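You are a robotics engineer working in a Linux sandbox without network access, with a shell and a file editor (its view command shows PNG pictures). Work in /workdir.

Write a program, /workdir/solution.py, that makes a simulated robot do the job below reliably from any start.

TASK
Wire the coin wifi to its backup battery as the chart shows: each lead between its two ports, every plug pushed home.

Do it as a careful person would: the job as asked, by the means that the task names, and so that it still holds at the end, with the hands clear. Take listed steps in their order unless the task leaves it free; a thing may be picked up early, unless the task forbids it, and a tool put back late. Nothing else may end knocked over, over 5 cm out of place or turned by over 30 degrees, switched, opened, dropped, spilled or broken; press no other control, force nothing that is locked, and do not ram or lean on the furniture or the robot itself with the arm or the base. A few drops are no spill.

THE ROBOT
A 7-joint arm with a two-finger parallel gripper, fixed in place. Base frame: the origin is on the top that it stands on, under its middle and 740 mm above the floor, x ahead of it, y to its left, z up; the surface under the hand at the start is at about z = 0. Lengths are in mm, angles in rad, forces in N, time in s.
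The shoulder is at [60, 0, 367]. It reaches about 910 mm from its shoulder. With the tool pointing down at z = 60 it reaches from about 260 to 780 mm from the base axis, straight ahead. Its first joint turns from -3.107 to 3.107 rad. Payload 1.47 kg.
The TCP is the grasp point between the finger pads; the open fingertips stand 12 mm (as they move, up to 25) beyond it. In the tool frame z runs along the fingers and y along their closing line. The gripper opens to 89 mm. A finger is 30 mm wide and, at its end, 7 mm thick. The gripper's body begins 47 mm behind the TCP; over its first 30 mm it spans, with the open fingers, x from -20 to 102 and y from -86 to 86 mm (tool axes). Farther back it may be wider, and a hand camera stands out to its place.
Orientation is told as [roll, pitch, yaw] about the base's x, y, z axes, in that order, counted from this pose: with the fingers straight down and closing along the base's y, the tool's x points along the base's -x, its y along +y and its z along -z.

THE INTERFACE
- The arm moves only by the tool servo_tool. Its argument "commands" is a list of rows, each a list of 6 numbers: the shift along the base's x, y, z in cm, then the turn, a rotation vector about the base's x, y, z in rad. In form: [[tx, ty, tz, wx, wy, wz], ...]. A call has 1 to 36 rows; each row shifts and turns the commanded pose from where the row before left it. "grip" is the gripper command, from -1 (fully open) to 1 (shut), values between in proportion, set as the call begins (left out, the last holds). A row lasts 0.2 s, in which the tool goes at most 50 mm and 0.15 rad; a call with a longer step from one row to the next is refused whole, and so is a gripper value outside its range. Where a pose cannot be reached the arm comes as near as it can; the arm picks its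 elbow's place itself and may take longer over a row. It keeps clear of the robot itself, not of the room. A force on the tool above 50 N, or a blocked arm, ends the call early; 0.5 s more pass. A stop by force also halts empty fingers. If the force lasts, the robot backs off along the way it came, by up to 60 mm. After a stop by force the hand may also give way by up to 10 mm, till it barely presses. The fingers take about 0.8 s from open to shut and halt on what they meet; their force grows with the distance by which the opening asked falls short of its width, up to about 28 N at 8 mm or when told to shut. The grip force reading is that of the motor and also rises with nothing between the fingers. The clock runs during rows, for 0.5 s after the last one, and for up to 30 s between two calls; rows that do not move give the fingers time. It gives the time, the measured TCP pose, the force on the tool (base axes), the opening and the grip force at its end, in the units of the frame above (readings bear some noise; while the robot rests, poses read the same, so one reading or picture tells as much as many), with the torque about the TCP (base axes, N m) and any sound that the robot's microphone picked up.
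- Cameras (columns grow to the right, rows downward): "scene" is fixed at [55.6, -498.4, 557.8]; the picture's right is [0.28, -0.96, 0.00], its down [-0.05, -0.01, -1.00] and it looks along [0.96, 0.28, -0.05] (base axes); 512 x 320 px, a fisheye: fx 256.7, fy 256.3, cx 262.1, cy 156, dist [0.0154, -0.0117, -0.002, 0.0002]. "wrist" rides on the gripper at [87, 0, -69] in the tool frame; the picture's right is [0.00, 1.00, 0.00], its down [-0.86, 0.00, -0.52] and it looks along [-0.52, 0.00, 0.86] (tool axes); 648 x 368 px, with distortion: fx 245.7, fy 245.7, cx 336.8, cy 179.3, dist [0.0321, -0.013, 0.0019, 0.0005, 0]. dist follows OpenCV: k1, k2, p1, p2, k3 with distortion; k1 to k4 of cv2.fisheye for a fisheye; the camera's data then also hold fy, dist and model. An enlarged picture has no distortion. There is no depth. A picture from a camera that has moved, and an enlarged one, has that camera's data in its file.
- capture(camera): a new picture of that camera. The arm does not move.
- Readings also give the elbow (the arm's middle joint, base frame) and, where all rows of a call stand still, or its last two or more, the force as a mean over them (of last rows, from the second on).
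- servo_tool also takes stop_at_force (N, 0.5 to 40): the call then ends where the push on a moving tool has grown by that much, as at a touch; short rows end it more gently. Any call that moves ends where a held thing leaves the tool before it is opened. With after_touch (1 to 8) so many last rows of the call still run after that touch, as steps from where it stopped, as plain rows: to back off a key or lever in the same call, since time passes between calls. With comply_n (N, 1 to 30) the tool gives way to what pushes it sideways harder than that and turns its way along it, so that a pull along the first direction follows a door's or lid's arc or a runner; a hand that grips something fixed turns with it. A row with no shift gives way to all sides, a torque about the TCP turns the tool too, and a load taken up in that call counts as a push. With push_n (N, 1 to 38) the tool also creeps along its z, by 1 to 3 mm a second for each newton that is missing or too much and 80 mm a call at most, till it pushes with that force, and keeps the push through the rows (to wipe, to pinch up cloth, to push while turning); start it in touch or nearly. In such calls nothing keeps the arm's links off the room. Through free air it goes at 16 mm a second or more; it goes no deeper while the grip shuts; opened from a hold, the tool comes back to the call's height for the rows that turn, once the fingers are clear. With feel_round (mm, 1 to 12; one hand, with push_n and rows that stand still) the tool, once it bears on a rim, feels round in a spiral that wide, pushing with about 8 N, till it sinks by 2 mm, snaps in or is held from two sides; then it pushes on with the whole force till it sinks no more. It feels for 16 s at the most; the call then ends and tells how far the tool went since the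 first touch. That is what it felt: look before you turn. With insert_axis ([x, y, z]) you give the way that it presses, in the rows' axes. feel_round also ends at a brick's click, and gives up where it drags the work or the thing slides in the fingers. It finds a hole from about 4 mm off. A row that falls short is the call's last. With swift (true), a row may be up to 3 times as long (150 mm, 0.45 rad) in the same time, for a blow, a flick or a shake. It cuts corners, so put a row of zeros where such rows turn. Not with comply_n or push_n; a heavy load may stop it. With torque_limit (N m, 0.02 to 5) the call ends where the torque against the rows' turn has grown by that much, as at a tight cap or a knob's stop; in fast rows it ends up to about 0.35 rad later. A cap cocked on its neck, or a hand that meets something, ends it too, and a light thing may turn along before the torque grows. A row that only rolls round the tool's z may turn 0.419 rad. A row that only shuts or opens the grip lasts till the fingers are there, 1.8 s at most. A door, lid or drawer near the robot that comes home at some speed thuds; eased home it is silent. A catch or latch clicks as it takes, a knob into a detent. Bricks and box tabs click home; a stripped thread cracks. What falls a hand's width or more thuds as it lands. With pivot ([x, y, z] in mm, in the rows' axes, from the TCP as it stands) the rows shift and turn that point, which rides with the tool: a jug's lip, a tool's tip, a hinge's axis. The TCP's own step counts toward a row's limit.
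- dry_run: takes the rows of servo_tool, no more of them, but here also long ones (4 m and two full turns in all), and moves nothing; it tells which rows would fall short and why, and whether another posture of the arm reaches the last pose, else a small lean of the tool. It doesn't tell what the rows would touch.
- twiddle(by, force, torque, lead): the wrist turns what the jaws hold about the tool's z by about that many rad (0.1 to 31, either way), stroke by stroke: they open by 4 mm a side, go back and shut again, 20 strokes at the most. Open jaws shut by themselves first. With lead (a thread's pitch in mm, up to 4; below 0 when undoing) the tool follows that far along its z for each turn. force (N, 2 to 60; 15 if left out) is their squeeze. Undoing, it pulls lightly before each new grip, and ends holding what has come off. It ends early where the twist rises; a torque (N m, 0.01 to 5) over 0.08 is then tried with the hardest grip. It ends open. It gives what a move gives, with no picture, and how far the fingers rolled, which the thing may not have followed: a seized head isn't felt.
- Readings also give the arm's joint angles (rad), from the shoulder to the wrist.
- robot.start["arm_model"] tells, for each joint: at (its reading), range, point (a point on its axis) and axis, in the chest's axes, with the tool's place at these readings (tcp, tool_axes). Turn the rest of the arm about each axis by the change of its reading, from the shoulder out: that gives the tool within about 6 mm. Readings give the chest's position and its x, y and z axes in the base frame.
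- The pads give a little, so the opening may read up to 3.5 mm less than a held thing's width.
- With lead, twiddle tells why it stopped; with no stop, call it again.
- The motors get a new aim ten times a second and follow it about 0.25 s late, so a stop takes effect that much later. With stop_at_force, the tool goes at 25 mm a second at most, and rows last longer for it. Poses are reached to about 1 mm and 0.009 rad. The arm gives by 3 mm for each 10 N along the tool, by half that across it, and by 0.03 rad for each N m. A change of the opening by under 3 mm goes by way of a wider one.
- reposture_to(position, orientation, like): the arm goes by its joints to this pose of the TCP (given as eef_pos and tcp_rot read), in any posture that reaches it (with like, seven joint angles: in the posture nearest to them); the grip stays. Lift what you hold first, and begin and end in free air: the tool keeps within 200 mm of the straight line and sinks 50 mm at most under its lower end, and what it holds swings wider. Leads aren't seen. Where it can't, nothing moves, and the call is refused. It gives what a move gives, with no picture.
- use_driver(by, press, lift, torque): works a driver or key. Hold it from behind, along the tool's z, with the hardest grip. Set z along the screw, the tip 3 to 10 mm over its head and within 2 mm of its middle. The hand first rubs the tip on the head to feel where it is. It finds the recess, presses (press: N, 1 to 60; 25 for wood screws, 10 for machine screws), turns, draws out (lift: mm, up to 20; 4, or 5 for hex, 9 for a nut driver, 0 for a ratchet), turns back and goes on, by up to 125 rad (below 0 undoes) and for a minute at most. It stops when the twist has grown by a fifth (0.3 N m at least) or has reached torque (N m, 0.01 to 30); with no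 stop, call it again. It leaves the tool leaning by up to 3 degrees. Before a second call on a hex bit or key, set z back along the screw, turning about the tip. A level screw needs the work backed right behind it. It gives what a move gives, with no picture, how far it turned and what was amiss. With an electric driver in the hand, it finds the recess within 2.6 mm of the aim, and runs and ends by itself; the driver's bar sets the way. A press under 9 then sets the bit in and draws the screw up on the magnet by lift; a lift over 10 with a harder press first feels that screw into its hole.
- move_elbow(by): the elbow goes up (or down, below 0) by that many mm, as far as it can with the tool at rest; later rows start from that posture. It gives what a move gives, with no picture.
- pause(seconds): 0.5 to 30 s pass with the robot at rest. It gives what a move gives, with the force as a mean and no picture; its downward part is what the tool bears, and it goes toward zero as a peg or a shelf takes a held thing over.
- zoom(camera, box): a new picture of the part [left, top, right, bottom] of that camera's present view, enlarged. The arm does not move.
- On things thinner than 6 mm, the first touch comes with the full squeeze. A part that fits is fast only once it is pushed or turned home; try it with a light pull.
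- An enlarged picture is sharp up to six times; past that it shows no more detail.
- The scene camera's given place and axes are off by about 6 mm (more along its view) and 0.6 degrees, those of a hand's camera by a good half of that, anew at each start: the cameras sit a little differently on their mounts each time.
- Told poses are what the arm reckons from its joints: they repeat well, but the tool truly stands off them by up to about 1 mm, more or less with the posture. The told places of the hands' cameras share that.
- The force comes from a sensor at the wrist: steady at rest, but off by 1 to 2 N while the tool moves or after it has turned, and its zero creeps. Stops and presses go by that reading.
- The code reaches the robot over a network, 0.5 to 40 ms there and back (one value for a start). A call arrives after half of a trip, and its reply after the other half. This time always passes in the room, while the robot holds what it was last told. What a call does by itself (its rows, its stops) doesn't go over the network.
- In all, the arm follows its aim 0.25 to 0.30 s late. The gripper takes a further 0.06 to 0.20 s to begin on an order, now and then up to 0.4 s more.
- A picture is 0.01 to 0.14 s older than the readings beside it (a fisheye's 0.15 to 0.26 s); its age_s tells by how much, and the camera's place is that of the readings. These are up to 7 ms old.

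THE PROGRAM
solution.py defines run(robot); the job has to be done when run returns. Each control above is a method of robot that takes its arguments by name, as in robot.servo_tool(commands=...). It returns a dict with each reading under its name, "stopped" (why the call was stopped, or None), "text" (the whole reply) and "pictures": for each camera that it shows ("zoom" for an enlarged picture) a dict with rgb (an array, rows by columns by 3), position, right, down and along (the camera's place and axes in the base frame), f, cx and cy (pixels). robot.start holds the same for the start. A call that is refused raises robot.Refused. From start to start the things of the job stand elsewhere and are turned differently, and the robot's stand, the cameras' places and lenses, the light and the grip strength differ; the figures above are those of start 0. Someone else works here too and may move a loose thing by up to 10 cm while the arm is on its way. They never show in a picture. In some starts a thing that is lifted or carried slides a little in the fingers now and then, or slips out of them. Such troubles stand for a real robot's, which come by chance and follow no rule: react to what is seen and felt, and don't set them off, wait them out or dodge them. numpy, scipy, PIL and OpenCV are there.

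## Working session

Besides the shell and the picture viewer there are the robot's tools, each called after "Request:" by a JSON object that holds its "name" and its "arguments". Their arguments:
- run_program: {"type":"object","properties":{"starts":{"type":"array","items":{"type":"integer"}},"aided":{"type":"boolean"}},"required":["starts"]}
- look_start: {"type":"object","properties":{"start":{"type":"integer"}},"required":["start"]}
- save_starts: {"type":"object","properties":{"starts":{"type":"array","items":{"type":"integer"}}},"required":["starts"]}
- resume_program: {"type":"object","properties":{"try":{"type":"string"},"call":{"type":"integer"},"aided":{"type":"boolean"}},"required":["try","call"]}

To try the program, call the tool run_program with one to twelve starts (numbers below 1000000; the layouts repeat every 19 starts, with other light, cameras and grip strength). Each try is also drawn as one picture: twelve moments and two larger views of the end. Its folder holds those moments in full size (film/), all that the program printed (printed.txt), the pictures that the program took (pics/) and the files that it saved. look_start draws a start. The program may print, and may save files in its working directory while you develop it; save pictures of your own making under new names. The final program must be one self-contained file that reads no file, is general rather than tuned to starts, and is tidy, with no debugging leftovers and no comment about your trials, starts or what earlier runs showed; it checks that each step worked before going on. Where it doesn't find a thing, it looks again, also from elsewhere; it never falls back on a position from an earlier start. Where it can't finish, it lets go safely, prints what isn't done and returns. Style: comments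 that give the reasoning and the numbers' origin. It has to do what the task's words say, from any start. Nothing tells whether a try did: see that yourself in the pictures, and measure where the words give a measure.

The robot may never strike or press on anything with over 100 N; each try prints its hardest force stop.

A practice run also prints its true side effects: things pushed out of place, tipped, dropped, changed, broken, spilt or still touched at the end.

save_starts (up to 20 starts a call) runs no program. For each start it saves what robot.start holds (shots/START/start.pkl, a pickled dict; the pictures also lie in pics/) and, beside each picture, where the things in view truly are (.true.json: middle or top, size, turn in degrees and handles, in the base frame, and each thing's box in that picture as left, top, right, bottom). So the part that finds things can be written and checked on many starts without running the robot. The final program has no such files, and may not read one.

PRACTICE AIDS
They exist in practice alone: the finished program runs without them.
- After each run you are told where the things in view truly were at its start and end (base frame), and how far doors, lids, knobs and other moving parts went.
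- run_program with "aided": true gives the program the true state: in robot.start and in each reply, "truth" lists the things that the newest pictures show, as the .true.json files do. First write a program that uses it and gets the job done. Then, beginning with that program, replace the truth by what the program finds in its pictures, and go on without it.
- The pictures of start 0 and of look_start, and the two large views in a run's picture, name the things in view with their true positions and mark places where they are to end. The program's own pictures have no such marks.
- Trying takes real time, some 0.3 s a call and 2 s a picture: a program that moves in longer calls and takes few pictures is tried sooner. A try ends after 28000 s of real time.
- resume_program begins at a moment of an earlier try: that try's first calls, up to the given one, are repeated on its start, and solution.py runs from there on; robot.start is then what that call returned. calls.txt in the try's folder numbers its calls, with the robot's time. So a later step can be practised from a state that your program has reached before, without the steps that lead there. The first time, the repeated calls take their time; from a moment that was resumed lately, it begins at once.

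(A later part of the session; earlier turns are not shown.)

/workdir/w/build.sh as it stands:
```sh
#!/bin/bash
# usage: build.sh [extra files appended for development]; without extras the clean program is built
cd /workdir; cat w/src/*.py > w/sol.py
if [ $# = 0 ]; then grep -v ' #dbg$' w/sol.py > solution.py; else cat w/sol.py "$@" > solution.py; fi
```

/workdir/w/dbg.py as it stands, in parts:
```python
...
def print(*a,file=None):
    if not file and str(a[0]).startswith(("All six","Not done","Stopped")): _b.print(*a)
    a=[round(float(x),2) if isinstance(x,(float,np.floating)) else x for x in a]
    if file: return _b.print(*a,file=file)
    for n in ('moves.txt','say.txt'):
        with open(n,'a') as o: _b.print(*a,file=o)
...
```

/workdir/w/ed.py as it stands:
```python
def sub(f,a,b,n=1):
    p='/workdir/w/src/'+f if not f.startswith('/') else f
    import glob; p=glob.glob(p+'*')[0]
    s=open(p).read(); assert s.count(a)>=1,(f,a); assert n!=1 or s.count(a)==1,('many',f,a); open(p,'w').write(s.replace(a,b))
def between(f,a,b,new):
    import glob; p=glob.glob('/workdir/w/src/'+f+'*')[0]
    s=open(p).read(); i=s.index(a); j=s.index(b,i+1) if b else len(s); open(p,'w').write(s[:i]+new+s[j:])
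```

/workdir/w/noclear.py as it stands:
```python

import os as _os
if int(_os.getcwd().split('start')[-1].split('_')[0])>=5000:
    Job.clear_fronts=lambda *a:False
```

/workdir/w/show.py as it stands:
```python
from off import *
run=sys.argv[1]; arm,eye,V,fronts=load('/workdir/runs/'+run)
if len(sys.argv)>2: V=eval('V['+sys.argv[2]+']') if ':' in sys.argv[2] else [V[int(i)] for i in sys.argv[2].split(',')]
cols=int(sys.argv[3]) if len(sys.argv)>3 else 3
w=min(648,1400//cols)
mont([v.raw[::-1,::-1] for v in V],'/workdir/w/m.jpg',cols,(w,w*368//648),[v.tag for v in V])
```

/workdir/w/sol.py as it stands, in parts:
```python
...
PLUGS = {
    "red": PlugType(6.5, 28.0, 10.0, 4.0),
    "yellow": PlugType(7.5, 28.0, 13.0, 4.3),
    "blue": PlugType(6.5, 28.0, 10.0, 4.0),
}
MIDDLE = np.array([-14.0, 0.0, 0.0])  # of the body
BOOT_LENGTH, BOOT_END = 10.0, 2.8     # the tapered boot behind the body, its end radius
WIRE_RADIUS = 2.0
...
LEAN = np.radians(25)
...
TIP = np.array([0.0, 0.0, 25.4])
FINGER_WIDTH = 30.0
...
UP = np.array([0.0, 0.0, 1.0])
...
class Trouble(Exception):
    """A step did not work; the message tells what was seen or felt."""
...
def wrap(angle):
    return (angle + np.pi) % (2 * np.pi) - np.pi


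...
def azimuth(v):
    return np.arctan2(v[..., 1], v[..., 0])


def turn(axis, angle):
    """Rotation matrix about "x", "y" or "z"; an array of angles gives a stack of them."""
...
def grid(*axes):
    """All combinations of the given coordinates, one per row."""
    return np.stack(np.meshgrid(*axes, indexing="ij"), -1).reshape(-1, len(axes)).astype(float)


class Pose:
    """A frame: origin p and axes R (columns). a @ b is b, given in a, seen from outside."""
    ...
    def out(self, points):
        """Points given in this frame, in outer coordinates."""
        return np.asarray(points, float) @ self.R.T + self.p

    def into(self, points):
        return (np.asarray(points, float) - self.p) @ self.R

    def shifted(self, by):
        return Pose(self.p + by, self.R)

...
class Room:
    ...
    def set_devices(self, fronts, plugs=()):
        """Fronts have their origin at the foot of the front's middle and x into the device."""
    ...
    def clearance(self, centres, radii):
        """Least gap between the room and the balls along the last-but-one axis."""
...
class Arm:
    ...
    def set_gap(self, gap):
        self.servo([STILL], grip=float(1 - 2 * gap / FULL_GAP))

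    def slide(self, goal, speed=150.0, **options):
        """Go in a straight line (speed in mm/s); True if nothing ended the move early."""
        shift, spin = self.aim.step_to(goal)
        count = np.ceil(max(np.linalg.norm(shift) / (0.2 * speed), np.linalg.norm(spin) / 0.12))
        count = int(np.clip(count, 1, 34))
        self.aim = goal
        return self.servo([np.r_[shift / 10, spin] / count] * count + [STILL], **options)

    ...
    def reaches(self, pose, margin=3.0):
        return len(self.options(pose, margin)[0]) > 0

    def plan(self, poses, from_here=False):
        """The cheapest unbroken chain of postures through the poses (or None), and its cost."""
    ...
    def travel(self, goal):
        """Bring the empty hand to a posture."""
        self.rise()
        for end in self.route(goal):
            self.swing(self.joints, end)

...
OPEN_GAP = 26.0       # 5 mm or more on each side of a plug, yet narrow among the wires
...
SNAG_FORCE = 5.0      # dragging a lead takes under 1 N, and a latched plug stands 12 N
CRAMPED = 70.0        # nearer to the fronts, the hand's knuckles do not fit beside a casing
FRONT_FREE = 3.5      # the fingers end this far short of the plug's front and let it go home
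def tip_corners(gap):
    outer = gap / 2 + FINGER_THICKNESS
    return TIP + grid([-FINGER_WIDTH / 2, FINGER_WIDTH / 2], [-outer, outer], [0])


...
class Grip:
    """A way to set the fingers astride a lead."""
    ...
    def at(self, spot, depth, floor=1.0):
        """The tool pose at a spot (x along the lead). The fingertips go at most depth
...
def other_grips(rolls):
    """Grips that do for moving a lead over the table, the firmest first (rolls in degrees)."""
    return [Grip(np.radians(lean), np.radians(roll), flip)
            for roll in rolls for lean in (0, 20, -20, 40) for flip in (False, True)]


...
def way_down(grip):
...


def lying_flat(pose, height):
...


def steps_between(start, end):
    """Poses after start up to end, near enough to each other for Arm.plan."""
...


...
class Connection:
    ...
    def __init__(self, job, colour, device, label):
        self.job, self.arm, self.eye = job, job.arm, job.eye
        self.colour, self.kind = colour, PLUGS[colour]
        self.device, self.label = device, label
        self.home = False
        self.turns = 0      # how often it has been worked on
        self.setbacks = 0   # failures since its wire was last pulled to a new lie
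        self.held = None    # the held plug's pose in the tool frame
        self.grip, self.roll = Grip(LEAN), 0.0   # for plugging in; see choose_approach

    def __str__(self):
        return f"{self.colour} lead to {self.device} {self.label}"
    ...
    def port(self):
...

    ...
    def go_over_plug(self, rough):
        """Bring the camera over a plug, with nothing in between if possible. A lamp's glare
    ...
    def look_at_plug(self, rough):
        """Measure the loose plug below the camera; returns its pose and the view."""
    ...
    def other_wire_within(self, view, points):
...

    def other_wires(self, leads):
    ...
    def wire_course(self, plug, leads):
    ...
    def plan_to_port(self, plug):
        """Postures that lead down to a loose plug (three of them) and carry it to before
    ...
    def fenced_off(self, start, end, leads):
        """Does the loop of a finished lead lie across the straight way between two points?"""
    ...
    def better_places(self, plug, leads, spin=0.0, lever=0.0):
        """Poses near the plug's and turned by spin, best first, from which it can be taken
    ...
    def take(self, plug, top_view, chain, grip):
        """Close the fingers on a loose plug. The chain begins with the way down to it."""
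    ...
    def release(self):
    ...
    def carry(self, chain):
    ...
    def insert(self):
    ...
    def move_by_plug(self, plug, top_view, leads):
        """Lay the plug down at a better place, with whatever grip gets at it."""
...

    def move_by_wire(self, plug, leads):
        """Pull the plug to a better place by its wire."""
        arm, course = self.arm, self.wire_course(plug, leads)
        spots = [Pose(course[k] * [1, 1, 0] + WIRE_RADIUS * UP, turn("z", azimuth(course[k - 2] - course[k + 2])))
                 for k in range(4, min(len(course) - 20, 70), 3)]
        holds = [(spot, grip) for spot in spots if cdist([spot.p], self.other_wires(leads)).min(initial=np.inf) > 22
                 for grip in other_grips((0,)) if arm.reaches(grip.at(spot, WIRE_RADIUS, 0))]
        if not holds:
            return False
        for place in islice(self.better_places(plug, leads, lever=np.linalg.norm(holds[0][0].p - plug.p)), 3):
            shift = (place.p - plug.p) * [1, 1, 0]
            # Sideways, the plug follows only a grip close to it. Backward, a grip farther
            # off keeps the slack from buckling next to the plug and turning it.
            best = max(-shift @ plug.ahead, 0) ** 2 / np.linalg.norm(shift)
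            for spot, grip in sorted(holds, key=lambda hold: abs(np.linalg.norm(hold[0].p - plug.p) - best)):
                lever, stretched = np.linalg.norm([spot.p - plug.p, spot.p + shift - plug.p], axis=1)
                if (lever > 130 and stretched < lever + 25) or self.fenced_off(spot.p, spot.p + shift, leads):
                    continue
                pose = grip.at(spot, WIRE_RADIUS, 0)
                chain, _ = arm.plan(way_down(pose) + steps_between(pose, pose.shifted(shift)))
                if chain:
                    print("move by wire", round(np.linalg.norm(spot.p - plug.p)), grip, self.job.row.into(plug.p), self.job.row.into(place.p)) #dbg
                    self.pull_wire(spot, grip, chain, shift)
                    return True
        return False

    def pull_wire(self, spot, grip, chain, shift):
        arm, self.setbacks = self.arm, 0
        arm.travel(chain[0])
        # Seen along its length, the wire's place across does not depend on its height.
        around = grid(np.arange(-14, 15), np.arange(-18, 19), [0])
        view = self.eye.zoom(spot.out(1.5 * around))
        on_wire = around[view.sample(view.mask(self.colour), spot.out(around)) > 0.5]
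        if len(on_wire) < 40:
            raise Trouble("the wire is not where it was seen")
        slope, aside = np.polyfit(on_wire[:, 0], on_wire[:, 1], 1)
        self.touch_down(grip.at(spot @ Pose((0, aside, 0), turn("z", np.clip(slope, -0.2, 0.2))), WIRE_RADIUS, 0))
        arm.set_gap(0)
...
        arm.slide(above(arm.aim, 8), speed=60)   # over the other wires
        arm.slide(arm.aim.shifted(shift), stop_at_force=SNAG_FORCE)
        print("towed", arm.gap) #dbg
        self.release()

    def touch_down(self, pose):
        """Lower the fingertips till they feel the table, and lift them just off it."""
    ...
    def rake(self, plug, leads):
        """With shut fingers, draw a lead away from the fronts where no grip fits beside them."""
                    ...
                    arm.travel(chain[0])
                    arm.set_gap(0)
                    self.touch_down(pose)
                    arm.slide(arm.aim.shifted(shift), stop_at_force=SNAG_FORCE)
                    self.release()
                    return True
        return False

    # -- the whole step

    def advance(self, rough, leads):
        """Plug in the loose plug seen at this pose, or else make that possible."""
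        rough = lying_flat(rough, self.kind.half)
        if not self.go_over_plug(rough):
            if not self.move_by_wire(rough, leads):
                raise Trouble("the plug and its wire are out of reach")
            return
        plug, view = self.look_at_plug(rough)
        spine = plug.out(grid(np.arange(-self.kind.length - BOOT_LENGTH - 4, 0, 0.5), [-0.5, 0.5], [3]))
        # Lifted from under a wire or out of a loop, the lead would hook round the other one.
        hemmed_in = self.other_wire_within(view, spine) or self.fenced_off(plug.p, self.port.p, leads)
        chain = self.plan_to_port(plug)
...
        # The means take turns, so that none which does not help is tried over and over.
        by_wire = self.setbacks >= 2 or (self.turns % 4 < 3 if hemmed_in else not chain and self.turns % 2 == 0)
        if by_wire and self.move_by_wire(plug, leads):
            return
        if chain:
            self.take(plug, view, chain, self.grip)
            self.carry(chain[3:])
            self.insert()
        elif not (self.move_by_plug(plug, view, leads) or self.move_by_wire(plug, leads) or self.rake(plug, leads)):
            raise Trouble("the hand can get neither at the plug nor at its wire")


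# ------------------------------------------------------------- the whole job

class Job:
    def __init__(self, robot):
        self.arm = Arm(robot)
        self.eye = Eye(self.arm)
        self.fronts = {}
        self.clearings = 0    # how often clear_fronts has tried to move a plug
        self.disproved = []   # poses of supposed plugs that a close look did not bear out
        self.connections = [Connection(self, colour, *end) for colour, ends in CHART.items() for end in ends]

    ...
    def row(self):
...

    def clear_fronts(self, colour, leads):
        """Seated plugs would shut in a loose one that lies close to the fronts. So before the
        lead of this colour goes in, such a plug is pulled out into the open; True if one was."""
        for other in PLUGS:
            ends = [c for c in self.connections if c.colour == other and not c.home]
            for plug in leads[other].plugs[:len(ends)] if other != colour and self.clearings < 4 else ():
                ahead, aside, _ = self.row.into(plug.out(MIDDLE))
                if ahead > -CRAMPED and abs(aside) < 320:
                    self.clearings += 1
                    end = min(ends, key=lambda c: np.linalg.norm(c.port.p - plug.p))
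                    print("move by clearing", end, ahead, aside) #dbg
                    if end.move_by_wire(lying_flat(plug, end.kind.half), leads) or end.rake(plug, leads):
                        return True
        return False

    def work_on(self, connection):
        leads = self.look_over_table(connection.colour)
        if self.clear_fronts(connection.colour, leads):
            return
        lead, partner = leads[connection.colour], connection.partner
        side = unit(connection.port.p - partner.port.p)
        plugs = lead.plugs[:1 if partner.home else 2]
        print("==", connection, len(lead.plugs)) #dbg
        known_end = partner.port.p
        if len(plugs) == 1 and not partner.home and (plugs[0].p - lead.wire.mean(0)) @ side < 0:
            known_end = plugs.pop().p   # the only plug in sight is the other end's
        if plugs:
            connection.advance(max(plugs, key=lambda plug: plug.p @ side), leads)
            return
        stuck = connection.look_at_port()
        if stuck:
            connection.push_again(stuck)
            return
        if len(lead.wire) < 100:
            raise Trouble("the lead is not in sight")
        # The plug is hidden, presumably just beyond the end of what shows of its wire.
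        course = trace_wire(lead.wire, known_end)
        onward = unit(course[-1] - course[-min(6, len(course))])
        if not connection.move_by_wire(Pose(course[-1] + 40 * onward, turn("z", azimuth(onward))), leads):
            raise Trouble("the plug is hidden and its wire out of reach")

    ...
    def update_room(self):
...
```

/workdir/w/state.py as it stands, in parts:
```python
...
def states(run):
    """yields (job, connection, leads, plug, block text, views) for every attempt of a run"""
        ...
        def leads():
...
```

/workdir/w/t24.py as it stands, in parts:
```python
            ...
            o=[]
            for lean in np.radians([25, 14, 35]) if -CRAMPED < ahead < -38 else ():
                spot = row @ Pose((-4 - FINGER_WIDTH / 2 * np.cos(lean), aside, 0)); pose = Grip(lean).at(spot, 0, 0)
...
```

View /workdir/w/m.jpg

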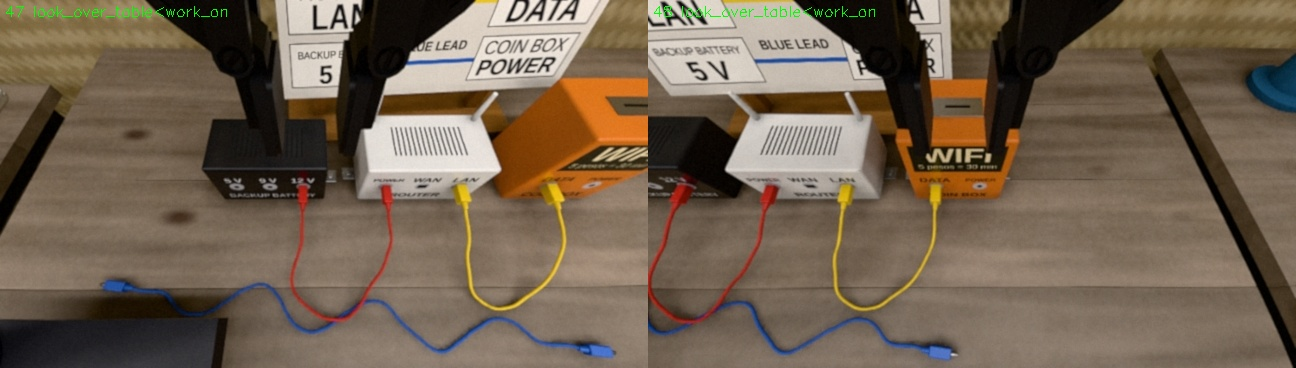

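```bash
cd /workdir/w; cat ../runs/02[34]*/say.txt ../runs/01[34]*/say.txt | grep -E "^towed" | awk '{print $2}' | sort -n | uniq -c | tr '\n' ';' | sed 's/  */ /g'; echo; sed -n '/VIEW 42 /,+8p;/VIEW 24 /,+5p;/VIEW 28 /,+5p' ../runs/024_start4016/moves.txt | sed -E 's/wrist_=[^ ]* //; s/grip_f=[^ ]* //; s/t=[0-9.]* //' | cut -c1-290; python3 show.py 024_start4016 42,41,24,28 2
```

```text
 6 0.0; 1 2.0; 1 2.3; 2 2.4; 1 2.5; 4 2.6; 10 2.7; 11 2.8; 7 2.9; 2 3.0; 23 3.1; 28 3.2; 10 3.3; 4 3.4; 11 3.5; 36 3.6; 8 3.7;
VIEW 24 zoom_on<take
both 0.99 [ 124.51 -623.43    5.88] [ -1.12   2.74 -95.26]
servo slide<close_on {} eef_po=[126.8,-596.0,52.4] tcp_ro=[0.002,-0.434,-1.66] force=[-0.7,-0.4,0.4] finger=26.0 joint =[-1.066,0.827,-0.267,1.929,1.019,0.014,2.576]
servo slide<close_on {'stop_at_force': 6} stoppe=stopped in row 5: the force on the tool changed by as much as was asked; the comman eef_po=[127.4,-597.2,43.8] tcp_ro=[0.005,-0.438,-1.66] force=[-0.1,0.0,0.5] finger=26.0 joint =[-1.101,0.846,-0.225,1.911,1.037,-0.012,2.545]
red lead to router POWER: the fingers met something on their way down
servo slide<rise {} eef_po=[127.5,-596.8,112.7] tcp_ro=[0.005,-0.44,-1.66] force=[0.2,0.4,-0.3] finger=26.0 joint =[-0.901,0.702,-0.469,2.004,0.941,0.143,2.679]
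VIEW 28 zoom_on<take
both 0.97 [ 117.89 -621.31    6.15] [  -2.18    1.25 -101.53]
servo slide<close_on {} eef_po=[123.8,-594.2,52.9] tcp_ro=[0.0,-0.438,-1.77] force=[0.1,0.3,-0.2] finger=26.0 joint =[-0.904,0.876,-0.433,1.915,1.129,0.08,2.665]
servo slide<close_on {'stop_at_force': 6} stoppe=stopped in row 5: the force on the tool changed by as much as was asked; the comman eef_po=[123.3,-595.2,42.6] tcp_ro=[0.002,-0.438,-1.772] force=[-0.4,0.3,1.8] finger=26.0 joint =[-0.93,0.901,-0.403,1.894,1.152,0.063,2.641]
red lead to router POWER: the fingers met something on their way down
servo slide<rise {} eef_po=[123.2,-594.5,110.5] tcp_ro=[0.0,-0.438,-1.77] force=[0.0,-0.2,0.2] finger=26.0 joint =[-0.754,0.77,-0.623,1.991,1.021,0.201,2.779]
VIEW 42 pull_wire<move_by_wire
servo slide<touch_down {} eef_po=[134.1,-460.4,39.2] tcp_ro=[0.0,-0.002,1.204] force=[0.2,0.8,-0.5] finger=26.0 joint =[-1.398,0.578,-0.01,2.225,0.019,0.34,0.513]
servo slide<touch_down {'stop_at_force': 3} stoppe=stopped in row 7: the force on the tool changed by as much as was asked; the comman eef_po=[134.1,-460.7,28.1] tcp_ro=[0.0,-0.002,1.204] force=[0.1,0.4,1.2] finger=26.0 joint =[-1.398,0.613,-0.01,2.215,0.023,0.318,0.508]
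servo slide<touch_down {} eef_po=[134.1,-460.6,28.1] tcp_ro=[0.0,-0.002,1.204] force=[0.1,0.2,1.0] finger=26.0 joint =[-1.398,0.613,-0.01,2.215,0.023,0.316,0.51]
servo set_gap<pull_wire {'grip': 1.0} eef_po=[134.1,-460.5,28.2] tcp_ro=[0.0,-0.002,1.204] force=[0.0,0.2,0.7] mean f=[-0.04,0.13,0.64] finger=0.0 joint =[-1.398,0.613,-0.01,2.215,0.023,0.316,0.51]
wire -0.37 0.02 0.0
servo slide<pull_wire {} eef_po=[133.9,-460.3,36.4] tcp_ro=[0.0,-0.002,1.204] force=[0.1,-0.1,0.0] finger=0.0 joint =[-1.396,0.586,-0.012,2.224,0.024,0.333,0.51]
servo slide<pull_wire {'stop_at_force': 5.0} eef_po=[60.5,-503.2,36.1] tcp_ro=[0.0,-0.002,1.203] force=[-0.2,0.1,0.2] finger=0.0 joint =[-1.546,0.658,-0.021,2.075,0.033,0.41,0.344]
towed 0.0
```

View /workdir/w/m.jpg

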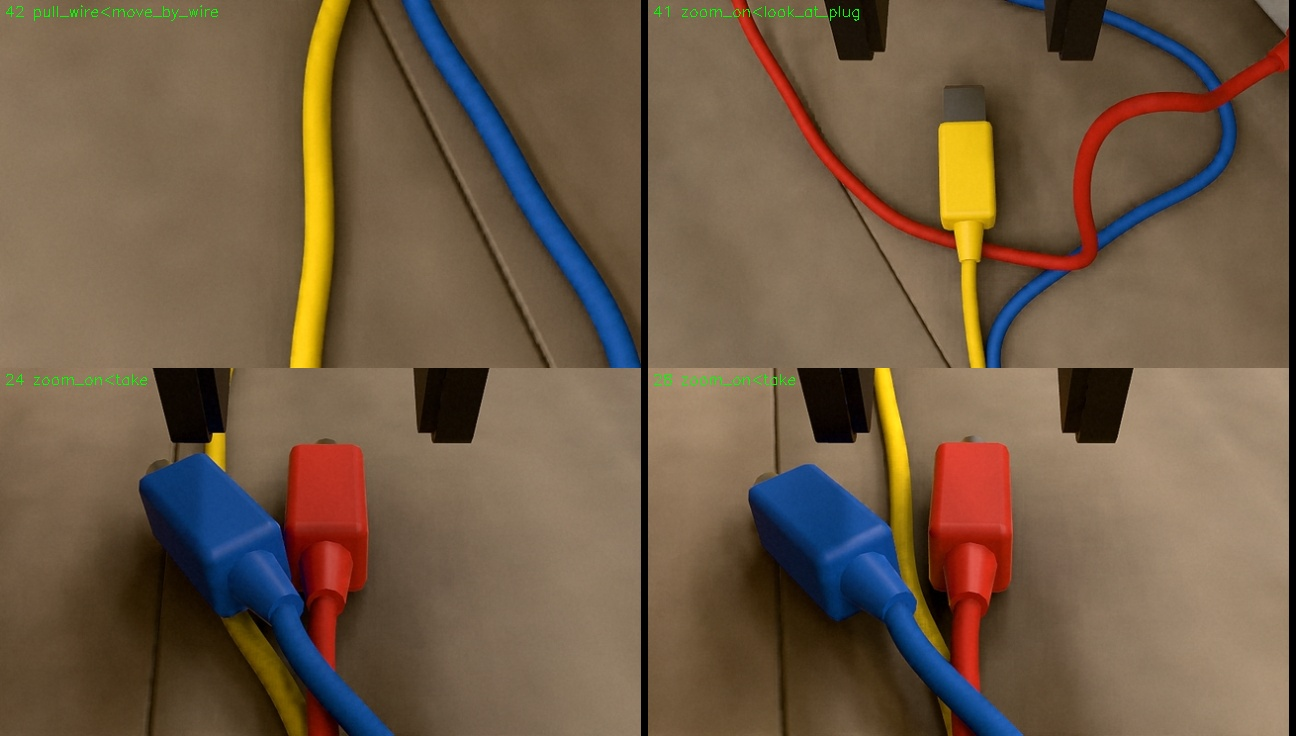

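```bash
cd /workdir/w; cp -r src src_024; python3 - <<'E'
from ed import *
between('i_job','    def move_by_wire','    def pull_wire','''    def wire_holds(self, plug, leads):
        """The spots on the plug's wire, each with a grip, where the open fingers fit in."""
        course = self.wire_course(plug, leads)
        spots = [Pose(course[k] * [1, 1, 0] + WIRE_RADIUS * UP, turn("z", azimuth(course[k - 2] - course[k + 2])))
                 for k in range(4, min(len(course) - 20, 70), 3)]
        shunned = np.vstack([self.other_wires(leads), *self.missed])
        room_needed = np.linalg.norm(tip_corners(OPEN_GAP)[0] - TIP) + 1
        return [(spot, grip) for spot in spots if cdist([spot.p], shunned).min(initial=np.inf) > room_needed
                for grip in other_grips((0,)) if self.arm.reaches(grip.at(spot, WIRE_RADIUS, 0))]

    def move_by_wire(self, plug, leads, over_loops=False):
        """Pull the plug to a better place by its wire; over_loops lets the fingers cross finished leads."""
        holds = self.wire_holds(plug, leads)
        if not holds:
            return False
        for place in islice(self.better_places(plug, leads, lever=np.linalg.norm(holds[0][0].p - plug.p)),
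                            8 if over_loops else 3):
            shift = (place.p - plug.p) * [1, 1, 0]
            # Sideways, the plug follows only a grip close to it. Backward, a grip farther
            # off keeps the slack from buckling next to the plug and turning it.
            best = max(-shift @ plug.ahead, 0) ** 2 / np.linalg.norm(shift)
            for spot, grip in sorted(holds, key=lambda hold: abs(np.linalg.norm(hold[0].p - plug.p) - best)):
                lever, stretched = np.linalg.norm([spot.p - plug.p, spot.p + shift - plug.p], axis=1)
                stays_slack = lever > 130 and stretched < lever + 25
                if stays_slack or (not over_loops and self.fenced_off(spot.p, spot.p + shift, leads)):
                    continue
                pose = grip.at(spot, WIRE_RADIUS, 0)
                chain, _ = self.arm.plan(way_down(pose) + steps_between(pose, pose.shifted(shift)))
                if chain:
                    print("move by wire", round(np.linalg.norm(spot.p - plug.p)), grip, self.job.row.into(plug.p), self.job.row.into(place.p), "OVER" * over_loops) #dbg
                    self.pull_wire(spot, grip, chain, shift)
                    return True
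        return False

''')
sub('i_job','''        print("wire", aside, slope, arm.gap) #dbg
''','''        print("wire", aside, slope, arm.gap) #dbg
        if arm.gap < 1:   # on a wire it reads 2 to 3.7 mm
            self.missed.append(spot.p)
            raise Trouble("the fingers missed the wire")
''')
sub('i_job','''        self.held = None    # the held plug's''','''        self.missed = []    # places where the fingers failed to catch its wire
        self.held = None    # the held plug's''')
between('i_job','    def advance','# ------------------------------------------------------------- the whole job','''    def drag(self, plug, leads):
        """Move the plug without taking hold of it, by the tidiest means that is possible."""
        return (self.move_by_wire(plug, leads) or self.rake(plug, leads)
                or self.move_by_wire(plug, leads, over_loops=True))

    def hemmed_in(self, plug, view, leads):
        """Lifted from under a wire or out of a loop, the lead would hook round the other one;
        and another plug close by leaves no room for a finger."""
        spine = plug.out(grid(np.arange(-self.kind.length - BOOT_LENGTH - 4, 0, 0.5), [-0.5, 0.5], [3]))
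        neighbours = [other for colour, lead in leads.items() if colour != self.colour for other in lead.plugs]
        return (self.other_wire_within(view, spine) or self.fenced_off(plug.p, self.port.p, leads)
                or any(np.linalg.norm(other.out(MIDDLE) - plug.out(MIDDLE)) < 28 for other in neighbours))

    def advance(self, rough, leads):
        """Plug in the loose plug seen at this pose, or else make that possible."""
        rough = lying_flat(rough, self.kind.half)
        if not self.go_over_plug(rough):
            if not self.drag(rough, leads):
                raise Trouble("the plug and its wire are out of reach")
            return
        plug, view = self.look_at_plug(rough)
        hemmed_in, chain = self.hemmed_in(plug, view, leads), self.plan_to_port(plug)
        print("hemmed", hemmed_in, "chain", bool(chain), self.job.row.into(plug.p), np.degrees(wrap(plug.heading - self.job.row.heading))) #dbg
        # The means take turns, so that none which does not help is tried over and over.
        by_wire = self.setbacks >= 2 or (self.turns % 4 < 3 if hemmed_in else not chain and self.turns % 2 == 0)
        if by_wire and self.move_by_wire(plug, leads):
            return
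        if chain:
            self.take(plug, view, chain, self.grip)
            self.carry(chain[3:])
            self.insert()
        elif not (self.move_by_plug(plug, view, leads) or self.drag(plug, leads)):
            raise Trouble("the hand can get neither at the plug nor at its wire")


''')
sub('i_job','''    # -- the whole step

    def drag(self, plug, leads):
        """Move the plug without taking hold of it, by the tidiest means that is possible."""
        return (self.move_by_wire(plug, leads) or self.rake(plug, leads)
                or self.move_by_wire(plug, leads, over_loops=True))
''','''    def drag(self, plug, leads):
        """Move the plug without taking hold of it, by the tidiest means that is possible."""
        return (self.move_by_wire(plug, leads) or self.rake(plug, leads)
                or self.move_by_wire(plug, leads, over_loops=True))

    # -- the whole step
''')
sub('i_job','if not connection.move_by_wire(Pose(course[-1]','if not connection.drag(Pose(course[-1]')
between('i_job','    def clear_fronts','    def work_on','''    def would_be_shut_in(self, end, plug):
        """Is a loose plug too close to a casing or the robot's plate to be taken to its port
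        once the other leads are in?"""
        room = self.arm.room
        room.set_devices(self.fronts)
        cramped = room.clearance([plug.out(MIDDLE) + CRAMPED * UP], 0) < CRAMPED
        room.set_devices(self.fronts, [c.port for c in self.connections if c.colour != end.colour])
        shut_in = cramped and not end.plan_to_port(plug)
        self.update_room()
        return shut_in

    def clear_corners(self, colour, leads):
        """A finished lead can keep the hand from a cramped plug and from its wire too. So before
        the lead of this colour goes in, such a plug is pulled into the open; True if one was."""
        for other in PLUGS:
            ends = [c for c in self.connections if c.colour == other != colour and not c.home]
            for plug in leads[other].plugs[:len(ends)]:
                end = min(ends, key=lambda c: np.linalg.norm(c.port.p - plug.p))
                plug = lying_flat(plug, end.kind.half)
                if end.early_pulls < 2 and self.would_be_shut_in(end, plug):
                    end.early_pulls += 1
                    print("move by clearing", end, self.row.into(plug.p)) #dbg
                    if end.drag(plug, leads):
                        return True
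        return False

''')
sub('i_job','self.clear_fronts(connection','self.clear_corners(connection')
sub('i_job','''        self.clearings = 0    # how often clear_fronts has tried to move a plug
''','')
sub('i_job','''        self.turns = 0      # how often it has been worked on
        self.setbacks = 0   # failures since its wire was last pulled to a new lie
        self.missed = []    # places where the fingers failed to catch its wire
        self.held = None    # the held plug's pose in the tool frame
''','''        self.turns = 0         # how often it has been worked on
        self.early_pulls = 0   # how often its plug was moved before its turn
        self.setbacks = 0      # failures since its wire was last pulled to a new lie
        self.missed = []       # places where the fingers failed to catch its wire
        self.held = None       # the held plug's pose in the tool frame
''')
sub('i_job',"CRAMPED = 70.0        # nearer to the fronts, the hand's knuckles do not fit beside a casing","CRAMPED = 70.0        # nearer to a casing than this, the hand's knuckles do not fit beside it")
sub('i_job','np.radians([25, 14, 35]) if','np.radians([25, 14, 35, 3]) if')
E
./build.sh w/dbg.py w/noclear.py; sed -i 's/\[25, 14, 35\]/[8,3,0]/' t24.py;  python3 t24.py 024_start5006 | head -4
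```

```text
-41 130 [(5,207),(3,0),(-2,0),(8,309),(10,269)] [(3,194),(1,0),(-5,0),(4,215),(10,284)] [(2,0),(0,0),(-10,0),(2,0),(9,218)]
-47 122 [(6,202),(4,212),(2,0),(10,299),(10,279)] [(4,195),(2,0),(-5,0),(7,209),(10,273)] [(3,0),(1,0),(-10,0),(4,193),(9,214)]
-54 114 [(9,205),(4,209),(2,0),(10,291),(10,297)] [(8,193),(3,0),(-5,0),(7,200),(10,274)] [(7,174),(1,0),(-10,0),(4,192),(9,210)]
-59 106 [(9,213),(3,0),(-1,0),(8,287),(10,301)] [(7,196),(1,0),(-5,0),(5,201),(10,256)] [(6,174),(0,0),(-10,0),(3,0),(9,207)]
```

```bash
cd /workdir/w; python3 - <<'E'
from ed import *
between('i_job','    def rake','    def drag','''    def rake(self, plug, leads):
        """With shut fingers, draw a lead away from the fronts where no grip fits beside them."""
        arm, row = self.arm, self.job.row
        shift = -CRAMPED * row.ahead
        points = row.into([plug.out(MIDDLE), *self.wire_course(plug, leads)[:60:2]])
        for ahead, aside, _ in points[points[:, 0] > -CRAMPED]:
            for lean in np.radians([25, 35, 14]):
                half_tip = FINGER_WIDTH / 2 * np.cos(lean)
                behind = ahead + self.kind.half + 2.5 + half_tip
                spot = row @ Pose((behind, aside, 0))
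                if behind + half_tip > -3 or self.fenced_off(spot.p, spot.p + shift, leads):
                    continue
                pose = Grip(lean).at(spot, 0, 0)
                chain, _ = arm.plan(way_down(pose) + steps_between(pose, pose.shifted(shift)))
                if chain:
                    print("move by rake", ahead, aside, lean) #dbg
                    self.setbacks = 0
                    arm.travel(chain[0])
                    arm.set_gap(0)
                    self.touch_down(pose)
                    arm.slide(arm.aim.shifted(shift), stop_at_force=SNAG_FORCE)
                    self.release()
                    return True
        return False

''')
E
./build.sh w/dbg.py w/noclear.py; cat > t24.py <<'E'
from state import *
class Go(Exception): pass
def stop(*a): raise Go()
print(Grip(LEAN).at(Pose(),0,0).out(tip_corners(0))[:,2].min(), Grip(np.radians(40)).at(Pose((0,0,2)),2,0).out(tip_corners(0))[:,2].min())
for run in sys.argv[1:]:
  for j,c,leads,plug,b,vs in states(run):
    if 'neither' in b:
        j.arm.travel=stop; t=time.time()
        try: print(run,c.drag(plug,leads()))
        except Go: pass
        print(time.time()-t); break
E
python3 t24.py 024_start5006 023_start3047 024_start4017
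```

```text
0.0 0.0
move by rake -47.48182002329987 122.00180786187694 0.6108652381980153
1.9984760284423828
move by rake -42.37837837837839 -250.32432432432432 0.6108652381980153
1.6303086280822754
move by wire 204 Grip(lean=np.float64(0.3490658503988659), roll=np.float64(0.0), flip=False) [-130.83  455.29    6.9 ] [-87.55 430.26   6.5 ] OVER
3.1661131381988525
```

Request:
{"name": "run_program", "arguments": {"starts": [5025,5024,5023,4019,4021,4022,4025,4026,4029,4034,4035,4036], "aided": true}}

```text
start 5025: the program ran to its end; ended at 996 s after 697 calls; force stops 0; side effects: none; picture: runs/025_start5025/film.png
truly, at the start (base frame, mm): red lead middle [352.0, -21.0, 3.0]; red plug middle [199.0, 111.0, 7.0], turned 49.0 degrees; red plug middle [504.0, -153.0, 7.0], turned 49.0 degrees; yellow lead middle [498.0, -111.0, 3.0]; yellow plug middle [376.0, 39.0, 8.0], turned 39.0 degrees; yellow plug middle [621.0, -260.0, 8.0], turned 39.0 degrees; blue lead middle [528.0, -62.0, 2.0]; blue plug middle [325.0, 187.0, 7.0], turned 39.0 degrees; blue plug middle [730.0, -312.0, 7.0], turned 39.0 degrees; wiring chart middle [551.0, 289.0, 175.0], turned -41.0 degrees
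truly, at the end (base frame, mm): red lead middle [459.0, 134.0, 93.0]; red plug middle [439.0, 92.0, 50.0], turned 135.0 degrees; yellow lead middle [488.0, -93.0, 25.0]; yellow plug middle [518.0, 16.0, 50.0], turned -45.0 degrees; yellow plug middle [611.0, -78.0, 50.0], turned 135.0 degrees; blue lead middle [394.0, -4.0, 16.0]; blue plug middle [280.0, 251.0, 49.0], turned -45.0 degrees; blue plug middle [657.0, -126.0, 50.0], turned 135.0 degrees; wiring chart middle [551.0, 289.0, 175.0], turned -41.0 degrees
Not done: red lead to battery 12 V

start 5024: the program ran to its end; ended at 1164 s after 703 calls; force stops 0; side effects: none; picture: runs/025_start5024/film.png
truly, at the start (base frame, mm): red lead middle [344.0, 276.0, 3.0]; red plug middle [156.0, 348.0, 7.0], turned 71.0 degrees; red plug middle [536.0, 213.0, 7.0], turned 72.0 degrees; yellow lead middle [524.0, 328.0, 3.0]; yellow plug middle [335.0, 292.0, 8.0], turned 100.0 degrees; yellow plug middle [713.0, 365.0, 8.0], turned 101.0 degrees; blue lead middle [278.0, 215.0, 2.0]; blue plug middle [597.0, 175.0, 7.0], turned 83.0 degrees
truly, at the end (base frame, mm): red lead middle [272.0, 274.0, 23.0]; red plug middle [220.0, 376.0, 49.0], turned 0.0 degrees; red plug middle [345.0, 376.0, 50.0], turned -180.0 degrees; yellow lead middle [508.0, 281.0, 25.0]; yellow plug middle [455.0, 378.0, 50.0], turned 0.0 degrees; yellow plug middle [587.0, 378.0, 50.0], turned -180.0 degrees; blue lead middle [376.0, 283.0, 27.0]; blue plug middle [120.0, 376.0, 50.0], turned 1.0 degrees; blue plug middle [653.0, 376.0, 49.0], turned 179.0 degrees; wiring chart middle [399.0, 584.0, 175.0], turned 3.0 degrees
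All six plugs are home.

start 5023: the program ran to its end; ended at 694 s after 444 calls; force stops 0; side effects: none; picture: runs/025_start5023/film.png
truly, at the start (base frame, mm): red lead middle [154.0, -451.0, 4.0]; red plug middle [167.0, -249.0, 7.0], turned -2.0 degrees; red plug middle [142.0, -652.0, 7.0], turned -2.0 degrees; yellow lead middle [155.0, -577.0, 4.0]; yellow plug middle [194.0, -399.0, 8.0], turned -28.0 degrees; yellow plug middle [145.0, -764.0, 8.0], turned -11.0 degrees; blue lead middle [205.0, -370.0, 2.0]; blue plug middle [166.0, -51.0, 7.0], turned 7.0 degrees; blue plug middle [245.0, -690.0, 7.0], turned 7.0 degrees
truly, at the end (base frame, mm): red lead middle [174.0, -348.0, 25.0]; red plug middle [275.0, -271.0, 50.0], turned -87.0 degrees; red plug middle [275.0, -396.0, 50.0], turned 94.0 degrees; yellow lead middle [179.0, -563.0, 24.0]; yellow plug middle [278.0, -505.0, 50.0], turned -90.0 degrees; blue lead middle [186.0, -422.0, 25.0]; blue plug middle [276.0, -170.0, 50.0], turned -90.0 degrees; wiring chart middle [557.0, -384.0, 175.0], turned -81.0 degrees
All six plugs are home.

start 4019: the program ran to its end; ended at 510 s after 338 calls; force stops 0; side effects: none; picture: runs/025_start4019/film.png
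truly, at the start (base frame, mm): red lead middle [397.0, -57.0, 3.0]; red plug middle [527.0, -209.0, 7.0], turned 34.0 degrees; yellow lead middle [510.0, -159.0, 3.0]; yellow plug middle [354.0, -54.0, 8.0], turned 46.0 degrees; yellow plug middle [679.0, -248.0, 8.0], turned 59.0 degrees; blue lead middle [337.0, -70.0, 2.0]; blue plug middle [152.0, 196.0, 7.0], turned 41.0 degrees; blue plug middle [570.0, -293.0, 7.0], turned 41.0 degrees; wiring chart middle [692.0, 84.0, 175.0], turned -46.0 degrees
truly, at the end (base frame, mm): red lead middle [350.0, -35.0, 26.0]; red plug middle [386.0, 75.0, 50.0], turned -45.0 degrees; red plug middle [474.0, -14.0, 50.0], turned 135.0 degrees; yellow lead middle [527.0, -203.0, 26.0]; yellow plug middle [553.0, -90.0, 50.0], turned -45.0 degrees; blue lead middle [424.0, -119.0, 16.0]; blue plug middle [315.0, 145.0, 49.0], turned -45.0 degrees; wiring chart middle [692.0, 84.0, 175.0], turned -46.0 degrees
All six plugs are home.

start 4021: the program ran to its end; ended at 411 s after 285 calls; force stops 0; side effects: none; picture: runs/025_start4021/film.png
truly, at the start (base frame, mm): red lead middle [481.0, -139.0, 3.0]; red plug middle [318.0, -19.0, 7.0], turned 55.0 degrees; red plug middle [643.0, -261.0, 7.0], turned 53.0 degrees; yellow lead middle [572.0, -266.0, 3.0]; yellow plug middle [420.0, -146.0, 8.0], turned 54.0 degrees; yellow plug middle [711.0, -399.0, 8.0], turned 45.0 degrees; blue lead middle [441.0, -238.0, 2.0]; blue plug middle [266.0, 32.0, 7.0], turned 33.0 degrees; blue plug middle [615.0, -508.0, 7.0], turned 33.0 degrees
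truly, at the end (base frame, mm): red lead middle [385.0, -70.0, 26.0]; red plug middle [421.0, 39.0, 50.0], turned -45.0 degrees; red plug middle [510.0, -49.0, 50.0], turned 135.0 degrees; yellow lead middle [562.0, -239.0, 24.0]; yellow plug middle [589.0, -126.0, 50.0], turned -45.0 degrees; yellow plug middle [682.0, -219.0, 50.0], turned 135.0 degrees; blue lead middle [462.0, -151.0, 21.0]; blue plug middle [351.0, 110.0, 50.0], turned -45.0 degrees; blue plug middle [727.0, -267.0, 50.0], turned 135.0 degrees; wiring chart middle [769.0, 77.0, 175.0], turned -46.0 degrees
All six plugs are home.

start 4022: the program ran to its end; ended at 511 s after 338 calls; force stops 0; side effects: none; picture: runs/025_start4022/film.png
truly, at the start (base frame, mm): red lead middle [388.0, -76.0, 3.0]; red plug middle [261.0, 81.0, 7.0], turned 39.0 degrees; red plug middle [516.0, -232.0, 7.0], turned 39.0 degrees; yellow lead middle [485.0, -262.0, 3.0]; yellow plug middle [336.0, -138.0, 8.0], turned 50.0 degrees; yellow plug middle [634.0, -386.0, 8.0], turned 50.0 degrees; blue lead middle [440.0, -255.0, 4.0]; blue plug middle [201.0, -11.0, 7.0], turned 54.0 degrees; blue plug middle [719.0, -394.0, 7.0], turned 54.0 degrees; wiring chart middle [661.0, 97.0, 175.0], turned -50.0 degrees
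truly, at the end (base frame, mm): red lead middle [352.0, -108.0, 26.0]; red plug middle [386.0, 4.0, 50.0], turned -45.0 degrees; red plug middle [474.0, -84.0, 50.0], turned 135.0 degrees; yellow lead middle [524.0, -271.0, 25.0]; yellow plug middle [553.0, -161.0, 50.0], turned -45.0 degrees; yellow plug middle [647.0, -254.0, 50.0], turned 135.0 degrees; blue lead middle [433.0, -199.0, 21.0]; blue plug middle [315.0, 74.0, 50.0], turned -45.0 degrees; wiring chart middle [661.0, 97.0, 175.0], turned -50.0 degrees
All six plugs are home.

start 4025: the program ran to its end; ended at 1282 s after 868 calls; force stops 0; side effects: none; picture: runs/025_start4025/film.png
truly, at the start (base frame, mm): red lead middle [601.0, 236.0, 3.0]; red plug middle [801.0, 212.0, 7.0], turned -97.0 degrees; red plug middle [401.0, 260.0, 7.0], turned -97.0 degrees; yellow lead middle [435.0, 296.0, 5.0]; yellow plug middle [627.0, 274.0, 8.0], turned -95.0 degrees; yellow plug middle [245.0, 328.0, 8.0], turned -99.0 degrees; blue lead middle [424.0, 330.0, 3.0]; blue plug middle [742.0, 285.0, 7.0], turned -98.0 degrees; blue plug middle [105.0, 377.0, 7.0], turned -98.0 degrees
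truly, at the end (base frame, mm): red lead middle [679.0, 276.0, 25.0]; red plug middle [730.0, 174.0, 50.0], turned 180.0 degrees; red plug middle [605.0, 174.0, 50.0], turned 1.0 degrees; yellow lead middle [430.0, 260.0, 29.0]; yellow plug middle [495.0, 173.0, 50.0], turned -180.0 degrees; yellow plug middle [363.0, 172.0, 50.0], turned 0.0 degrees; blue lead middle [557.0, 275.0, 23.0]; blue plug middle [829.0, 174.0, 50.0], turned -177.0 degrees; blue plug middle [297.0, 174.0, 50.0], turned 0.0 degrees; wiring chart middle [469.0, -80.0, 175.0], turned -168.0 degrees
All six plugs are home.

start 4026: the program ran to its end; ended at 533 s after 349 calls; force stops 1, the hardest at 50 N; side effects: none; picture: runs/025_start4026/film.png
truly, at the start (base frame, mm): red lead middle [347.0, 122.0, 3.0]; red plug middle [221.0, 280.0, 7.0], turned 39.0 degrees; red plug middle [473.0, -35.0, 7.0], turned 39.0 degrees; yellow lead middle [517.0, -189.0, 3.0]; yellow plug middle [393.0, -40.0, 8.0], turned 40.0 degrees; yellow plug middle [640.0, -338.0, 8.0], turned 39.0 degrees; blue lead middle [484.0, -192.0, 2.0]; blue plug middle [259.0, 37.0, 7.0], turned 45.0 degrees; blue plug middle [710.0, -422.0, 7.0], turned 45.0 degrees
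truly, at the end (base frame, mm): red lead middle [350.0, 37.0, 24.0]; red plug middle [386.0, 145.0, 50.0], turned -45.0 degrees; red plug middle [474.0, 57.0, 50.0], turned 135.0 degrees; yellow lead middle [528.0, -133.0, 27.0]; yellow plug middle [553.0, -20.0, 50.0], turned -45.0 degrees; blue lead middle [423.0, -48.0, 20.0]; blue plug middle [315.0, 216.0, 50.0], turned -45.0 degrees; wiring chart middle [712.0, 177.0, 175.0], turned -53.0 degrees
All six plugs are home.

start 4029: the program ran to its end; ended at 530 s after 345 calls; force stops 4, the hardest at 57 N; side effects: none; picture: runs/025_start4029/film.png
truly, at the start (base frame, mm): red lead middle [626.0, 308.0, 4.0]; red plug middle [436.0, 369.0, 11.0], turned -115.0 degrees; yellow lead middle [392.0, 285.0, 3.0]; yellow plug middle [575.0, 349.0, 8.0], turned -68.0 degrees; yellow plug middle [205.0, 234.0, 8.0], turned -76.0 degrees; blue lead middle [417.0, 356.0, 2.0]; blue plug middle [736.0, 392.0, 7.0], turned -84.0 degrees; blue plug middle [97.0, 321.0, 7.0], turned -84.0 degrees; wiring chart middle [562.0, -78.0, 175.0], turned -180.0 degrees
truly, at the end (base frame, mm): red lead middle [693.0, 265.0, 25.0]; red plug middle [730.0, 174.0, 50.0], turned 180.0 degrees; red plug middle [605.0, 175.0, 51.0], turned 0.0 degrees; yellow lead middle [432.0, 270.0, 24.0]; yellow plug middle [495.0, 172.0, 50.0], turned 180.0 degrees; yellow plug middle [363.0, 172.0, 50.0], turned 0.0 degrees; blue lead middle [566.0, 282.0, 20.0]; blue plug middle [830.0, 174.0, 50.0], turned -179.0 degrees; blue plug middle [297.0, 174.0, 50.0], turned 0.0 degrees; wiring chart middle [566.0, -60.0, 175.0], turned -164.0 degrees
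All six plugs are home.

start 4034: the program ran to its end; ended at 594 s after 399 calls; force stops 0; side effects: none; picture: runs/025_start4034/film.png
truly, at the start (base frame, mm): red lead middle [210.0, -387.0, 3.0]; red plug middle [173.0, -189.0, 7.0], turned 11.0 degrees; red plug middle [247.0, -585.0, 7.0], turned 10.0 degrees; yellow lead middle [199.0, -567.0, 4.0]; yellow plug middle [258.0, -383.0, 8.0], turned -19.0 degrees; blue lead middle [98.0, -360.0, 2.0]; blue plug middle [155.0, -44.0, 7.0], turned -10.0 degrees; blue plug middle [41.0, -677.0, 7.0], turned -10.0 degrees; wiring chart middle [531.0, -404.0, 175.0], turned -94.0 degrees
truly, at the end (base frame, mm): red lead middle [174.0, -286.0, 24.0]; red plug middle [276.0, -220.0, 50.0], turned -90.0 degrees; red plug middle [276.0, -345.0, 50.0], turned 90.0 degrees; yellow lead middle [179.0, -511.0, 24.0]; yellow plug middle [278.0, -455.0, 50.0], turned -90.0 degrees; yellow plug middle [278.0, -587.0, 50.0], turned 90.0 degrees; blue lead middle [165.0, -368.0, 21.0]; blue plug middle [275.0, -120.0, 49.0], turned -90.0 degrees; wiring chart middle [531.0, -404.0, 175.0], turned -94.0 degrees
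All six plugs are home.

start 4035: the program ran to its end; ended at 912 s after 585 calls; force stops 0; side effects: none; picture: runs/025_start4035/film.png
truly, at the start (base frame, mm): red lead middle [154.0, -451.0, 4.0]; red plug middle [167.0, -249.0, 7.0], turned -2.0 degrees; red plug middle [142.0, -652.0, 7.0], turned -2.0 degrees; yellow lead middle [155.0, -577.0, 4.0]; yellow plug middle [194.0, -399.0, 8.0], turned -28.0 degrees; yellow plug middle [145.0, -764.0, 8.0], turned -11.0 degrees; blue lead middle [205.0, -370.0, 2.0]; blue plug middle [245.0, -690.0, 7.0], turned 7.0 degrees
truly, at the end (base frame, mm): red lead middle [171.0, -337.0, 24.0]; red plug middle [275.0, -271.0, 50.0], turned -86.0 degrees; red plug middle [276.0, -395.0, 49.0], turned 90.0 degrees; yellow lead middle [181.0, -557.0, 24.0]; yellow plug middle [277.0, -505.0, 50.0], turned -90.0 degrees; yellow plug middle [277.0, -637.0, 50.0], turned 90.0 degrees; blue lead middle [190.0, -430.0, 19.0]; blue plug middle [275.0, -170.0, 49.0], turned -90.0 degrees; blue plug middle [275.0, -703.0, 49.0], turned 90.0 degrees; wiring chart middle [557.0, -384.0, 175.0], turned -81.0 degrees
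All six plugs are home.

start 4036: the program ran to its end; ended at 2746 s after 1538 calls; force stops 0; side effects: none; picture: runs/025_start4036/film.png
truly, at the start (base frame, mm): red lead middle [344.0, 276.0, 3.0]; red plug middle [156.0, 348.0, 7.0], turned 71.0 degrees; red plug middle [536.0, 213.0, 7.0], turned 72.0 degrees; yellow lead middle [524.0, 328.0, 3.0]; yellow plug middle [335.0, 292.0, 8.0], turned 100.0 degrees; yellow plug middle [713.0, 365.0, 8.0], turned 101.0 degrees; blue lead middle [278.0, 215.0, 2.0]; blue plug middle [-41.0, 256.0, 7.0], turned 83.0 degrees; blue plug middle [597.0, 175.0, 7.0], turned 83.0 degrees
truly, at the end (base frame, mm): red lead middle [316.0, 285.0, 17.0]; red plug middle [219.0, 370.0, 39.0], turned -17.0 degrees; red plug middle [345.0, 376.0, 50.0], turned -179.0 degrees; yellow lead middle [474.0, 295.0, 25.0]; yellow plug middle [483.0, 318.0, 14.0], turned -137.0 degrees; yellow plug middle [586.0, 377.0, 50.0], turned 177.0 degrees; blue lead middle [368.0, 292.0, 17.0]; blue plug middle [120.0, 376.0, 50.0], turned 1.0 degrees; blue plug middle [652.0, 376.0, 50.0], turned 178.0 degrees; wiring chart middle [399.0, 584.0, 175.0], turned 3.0 degrees
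Not done: red lead to battery 12 V; yellow lead to router LAN
```

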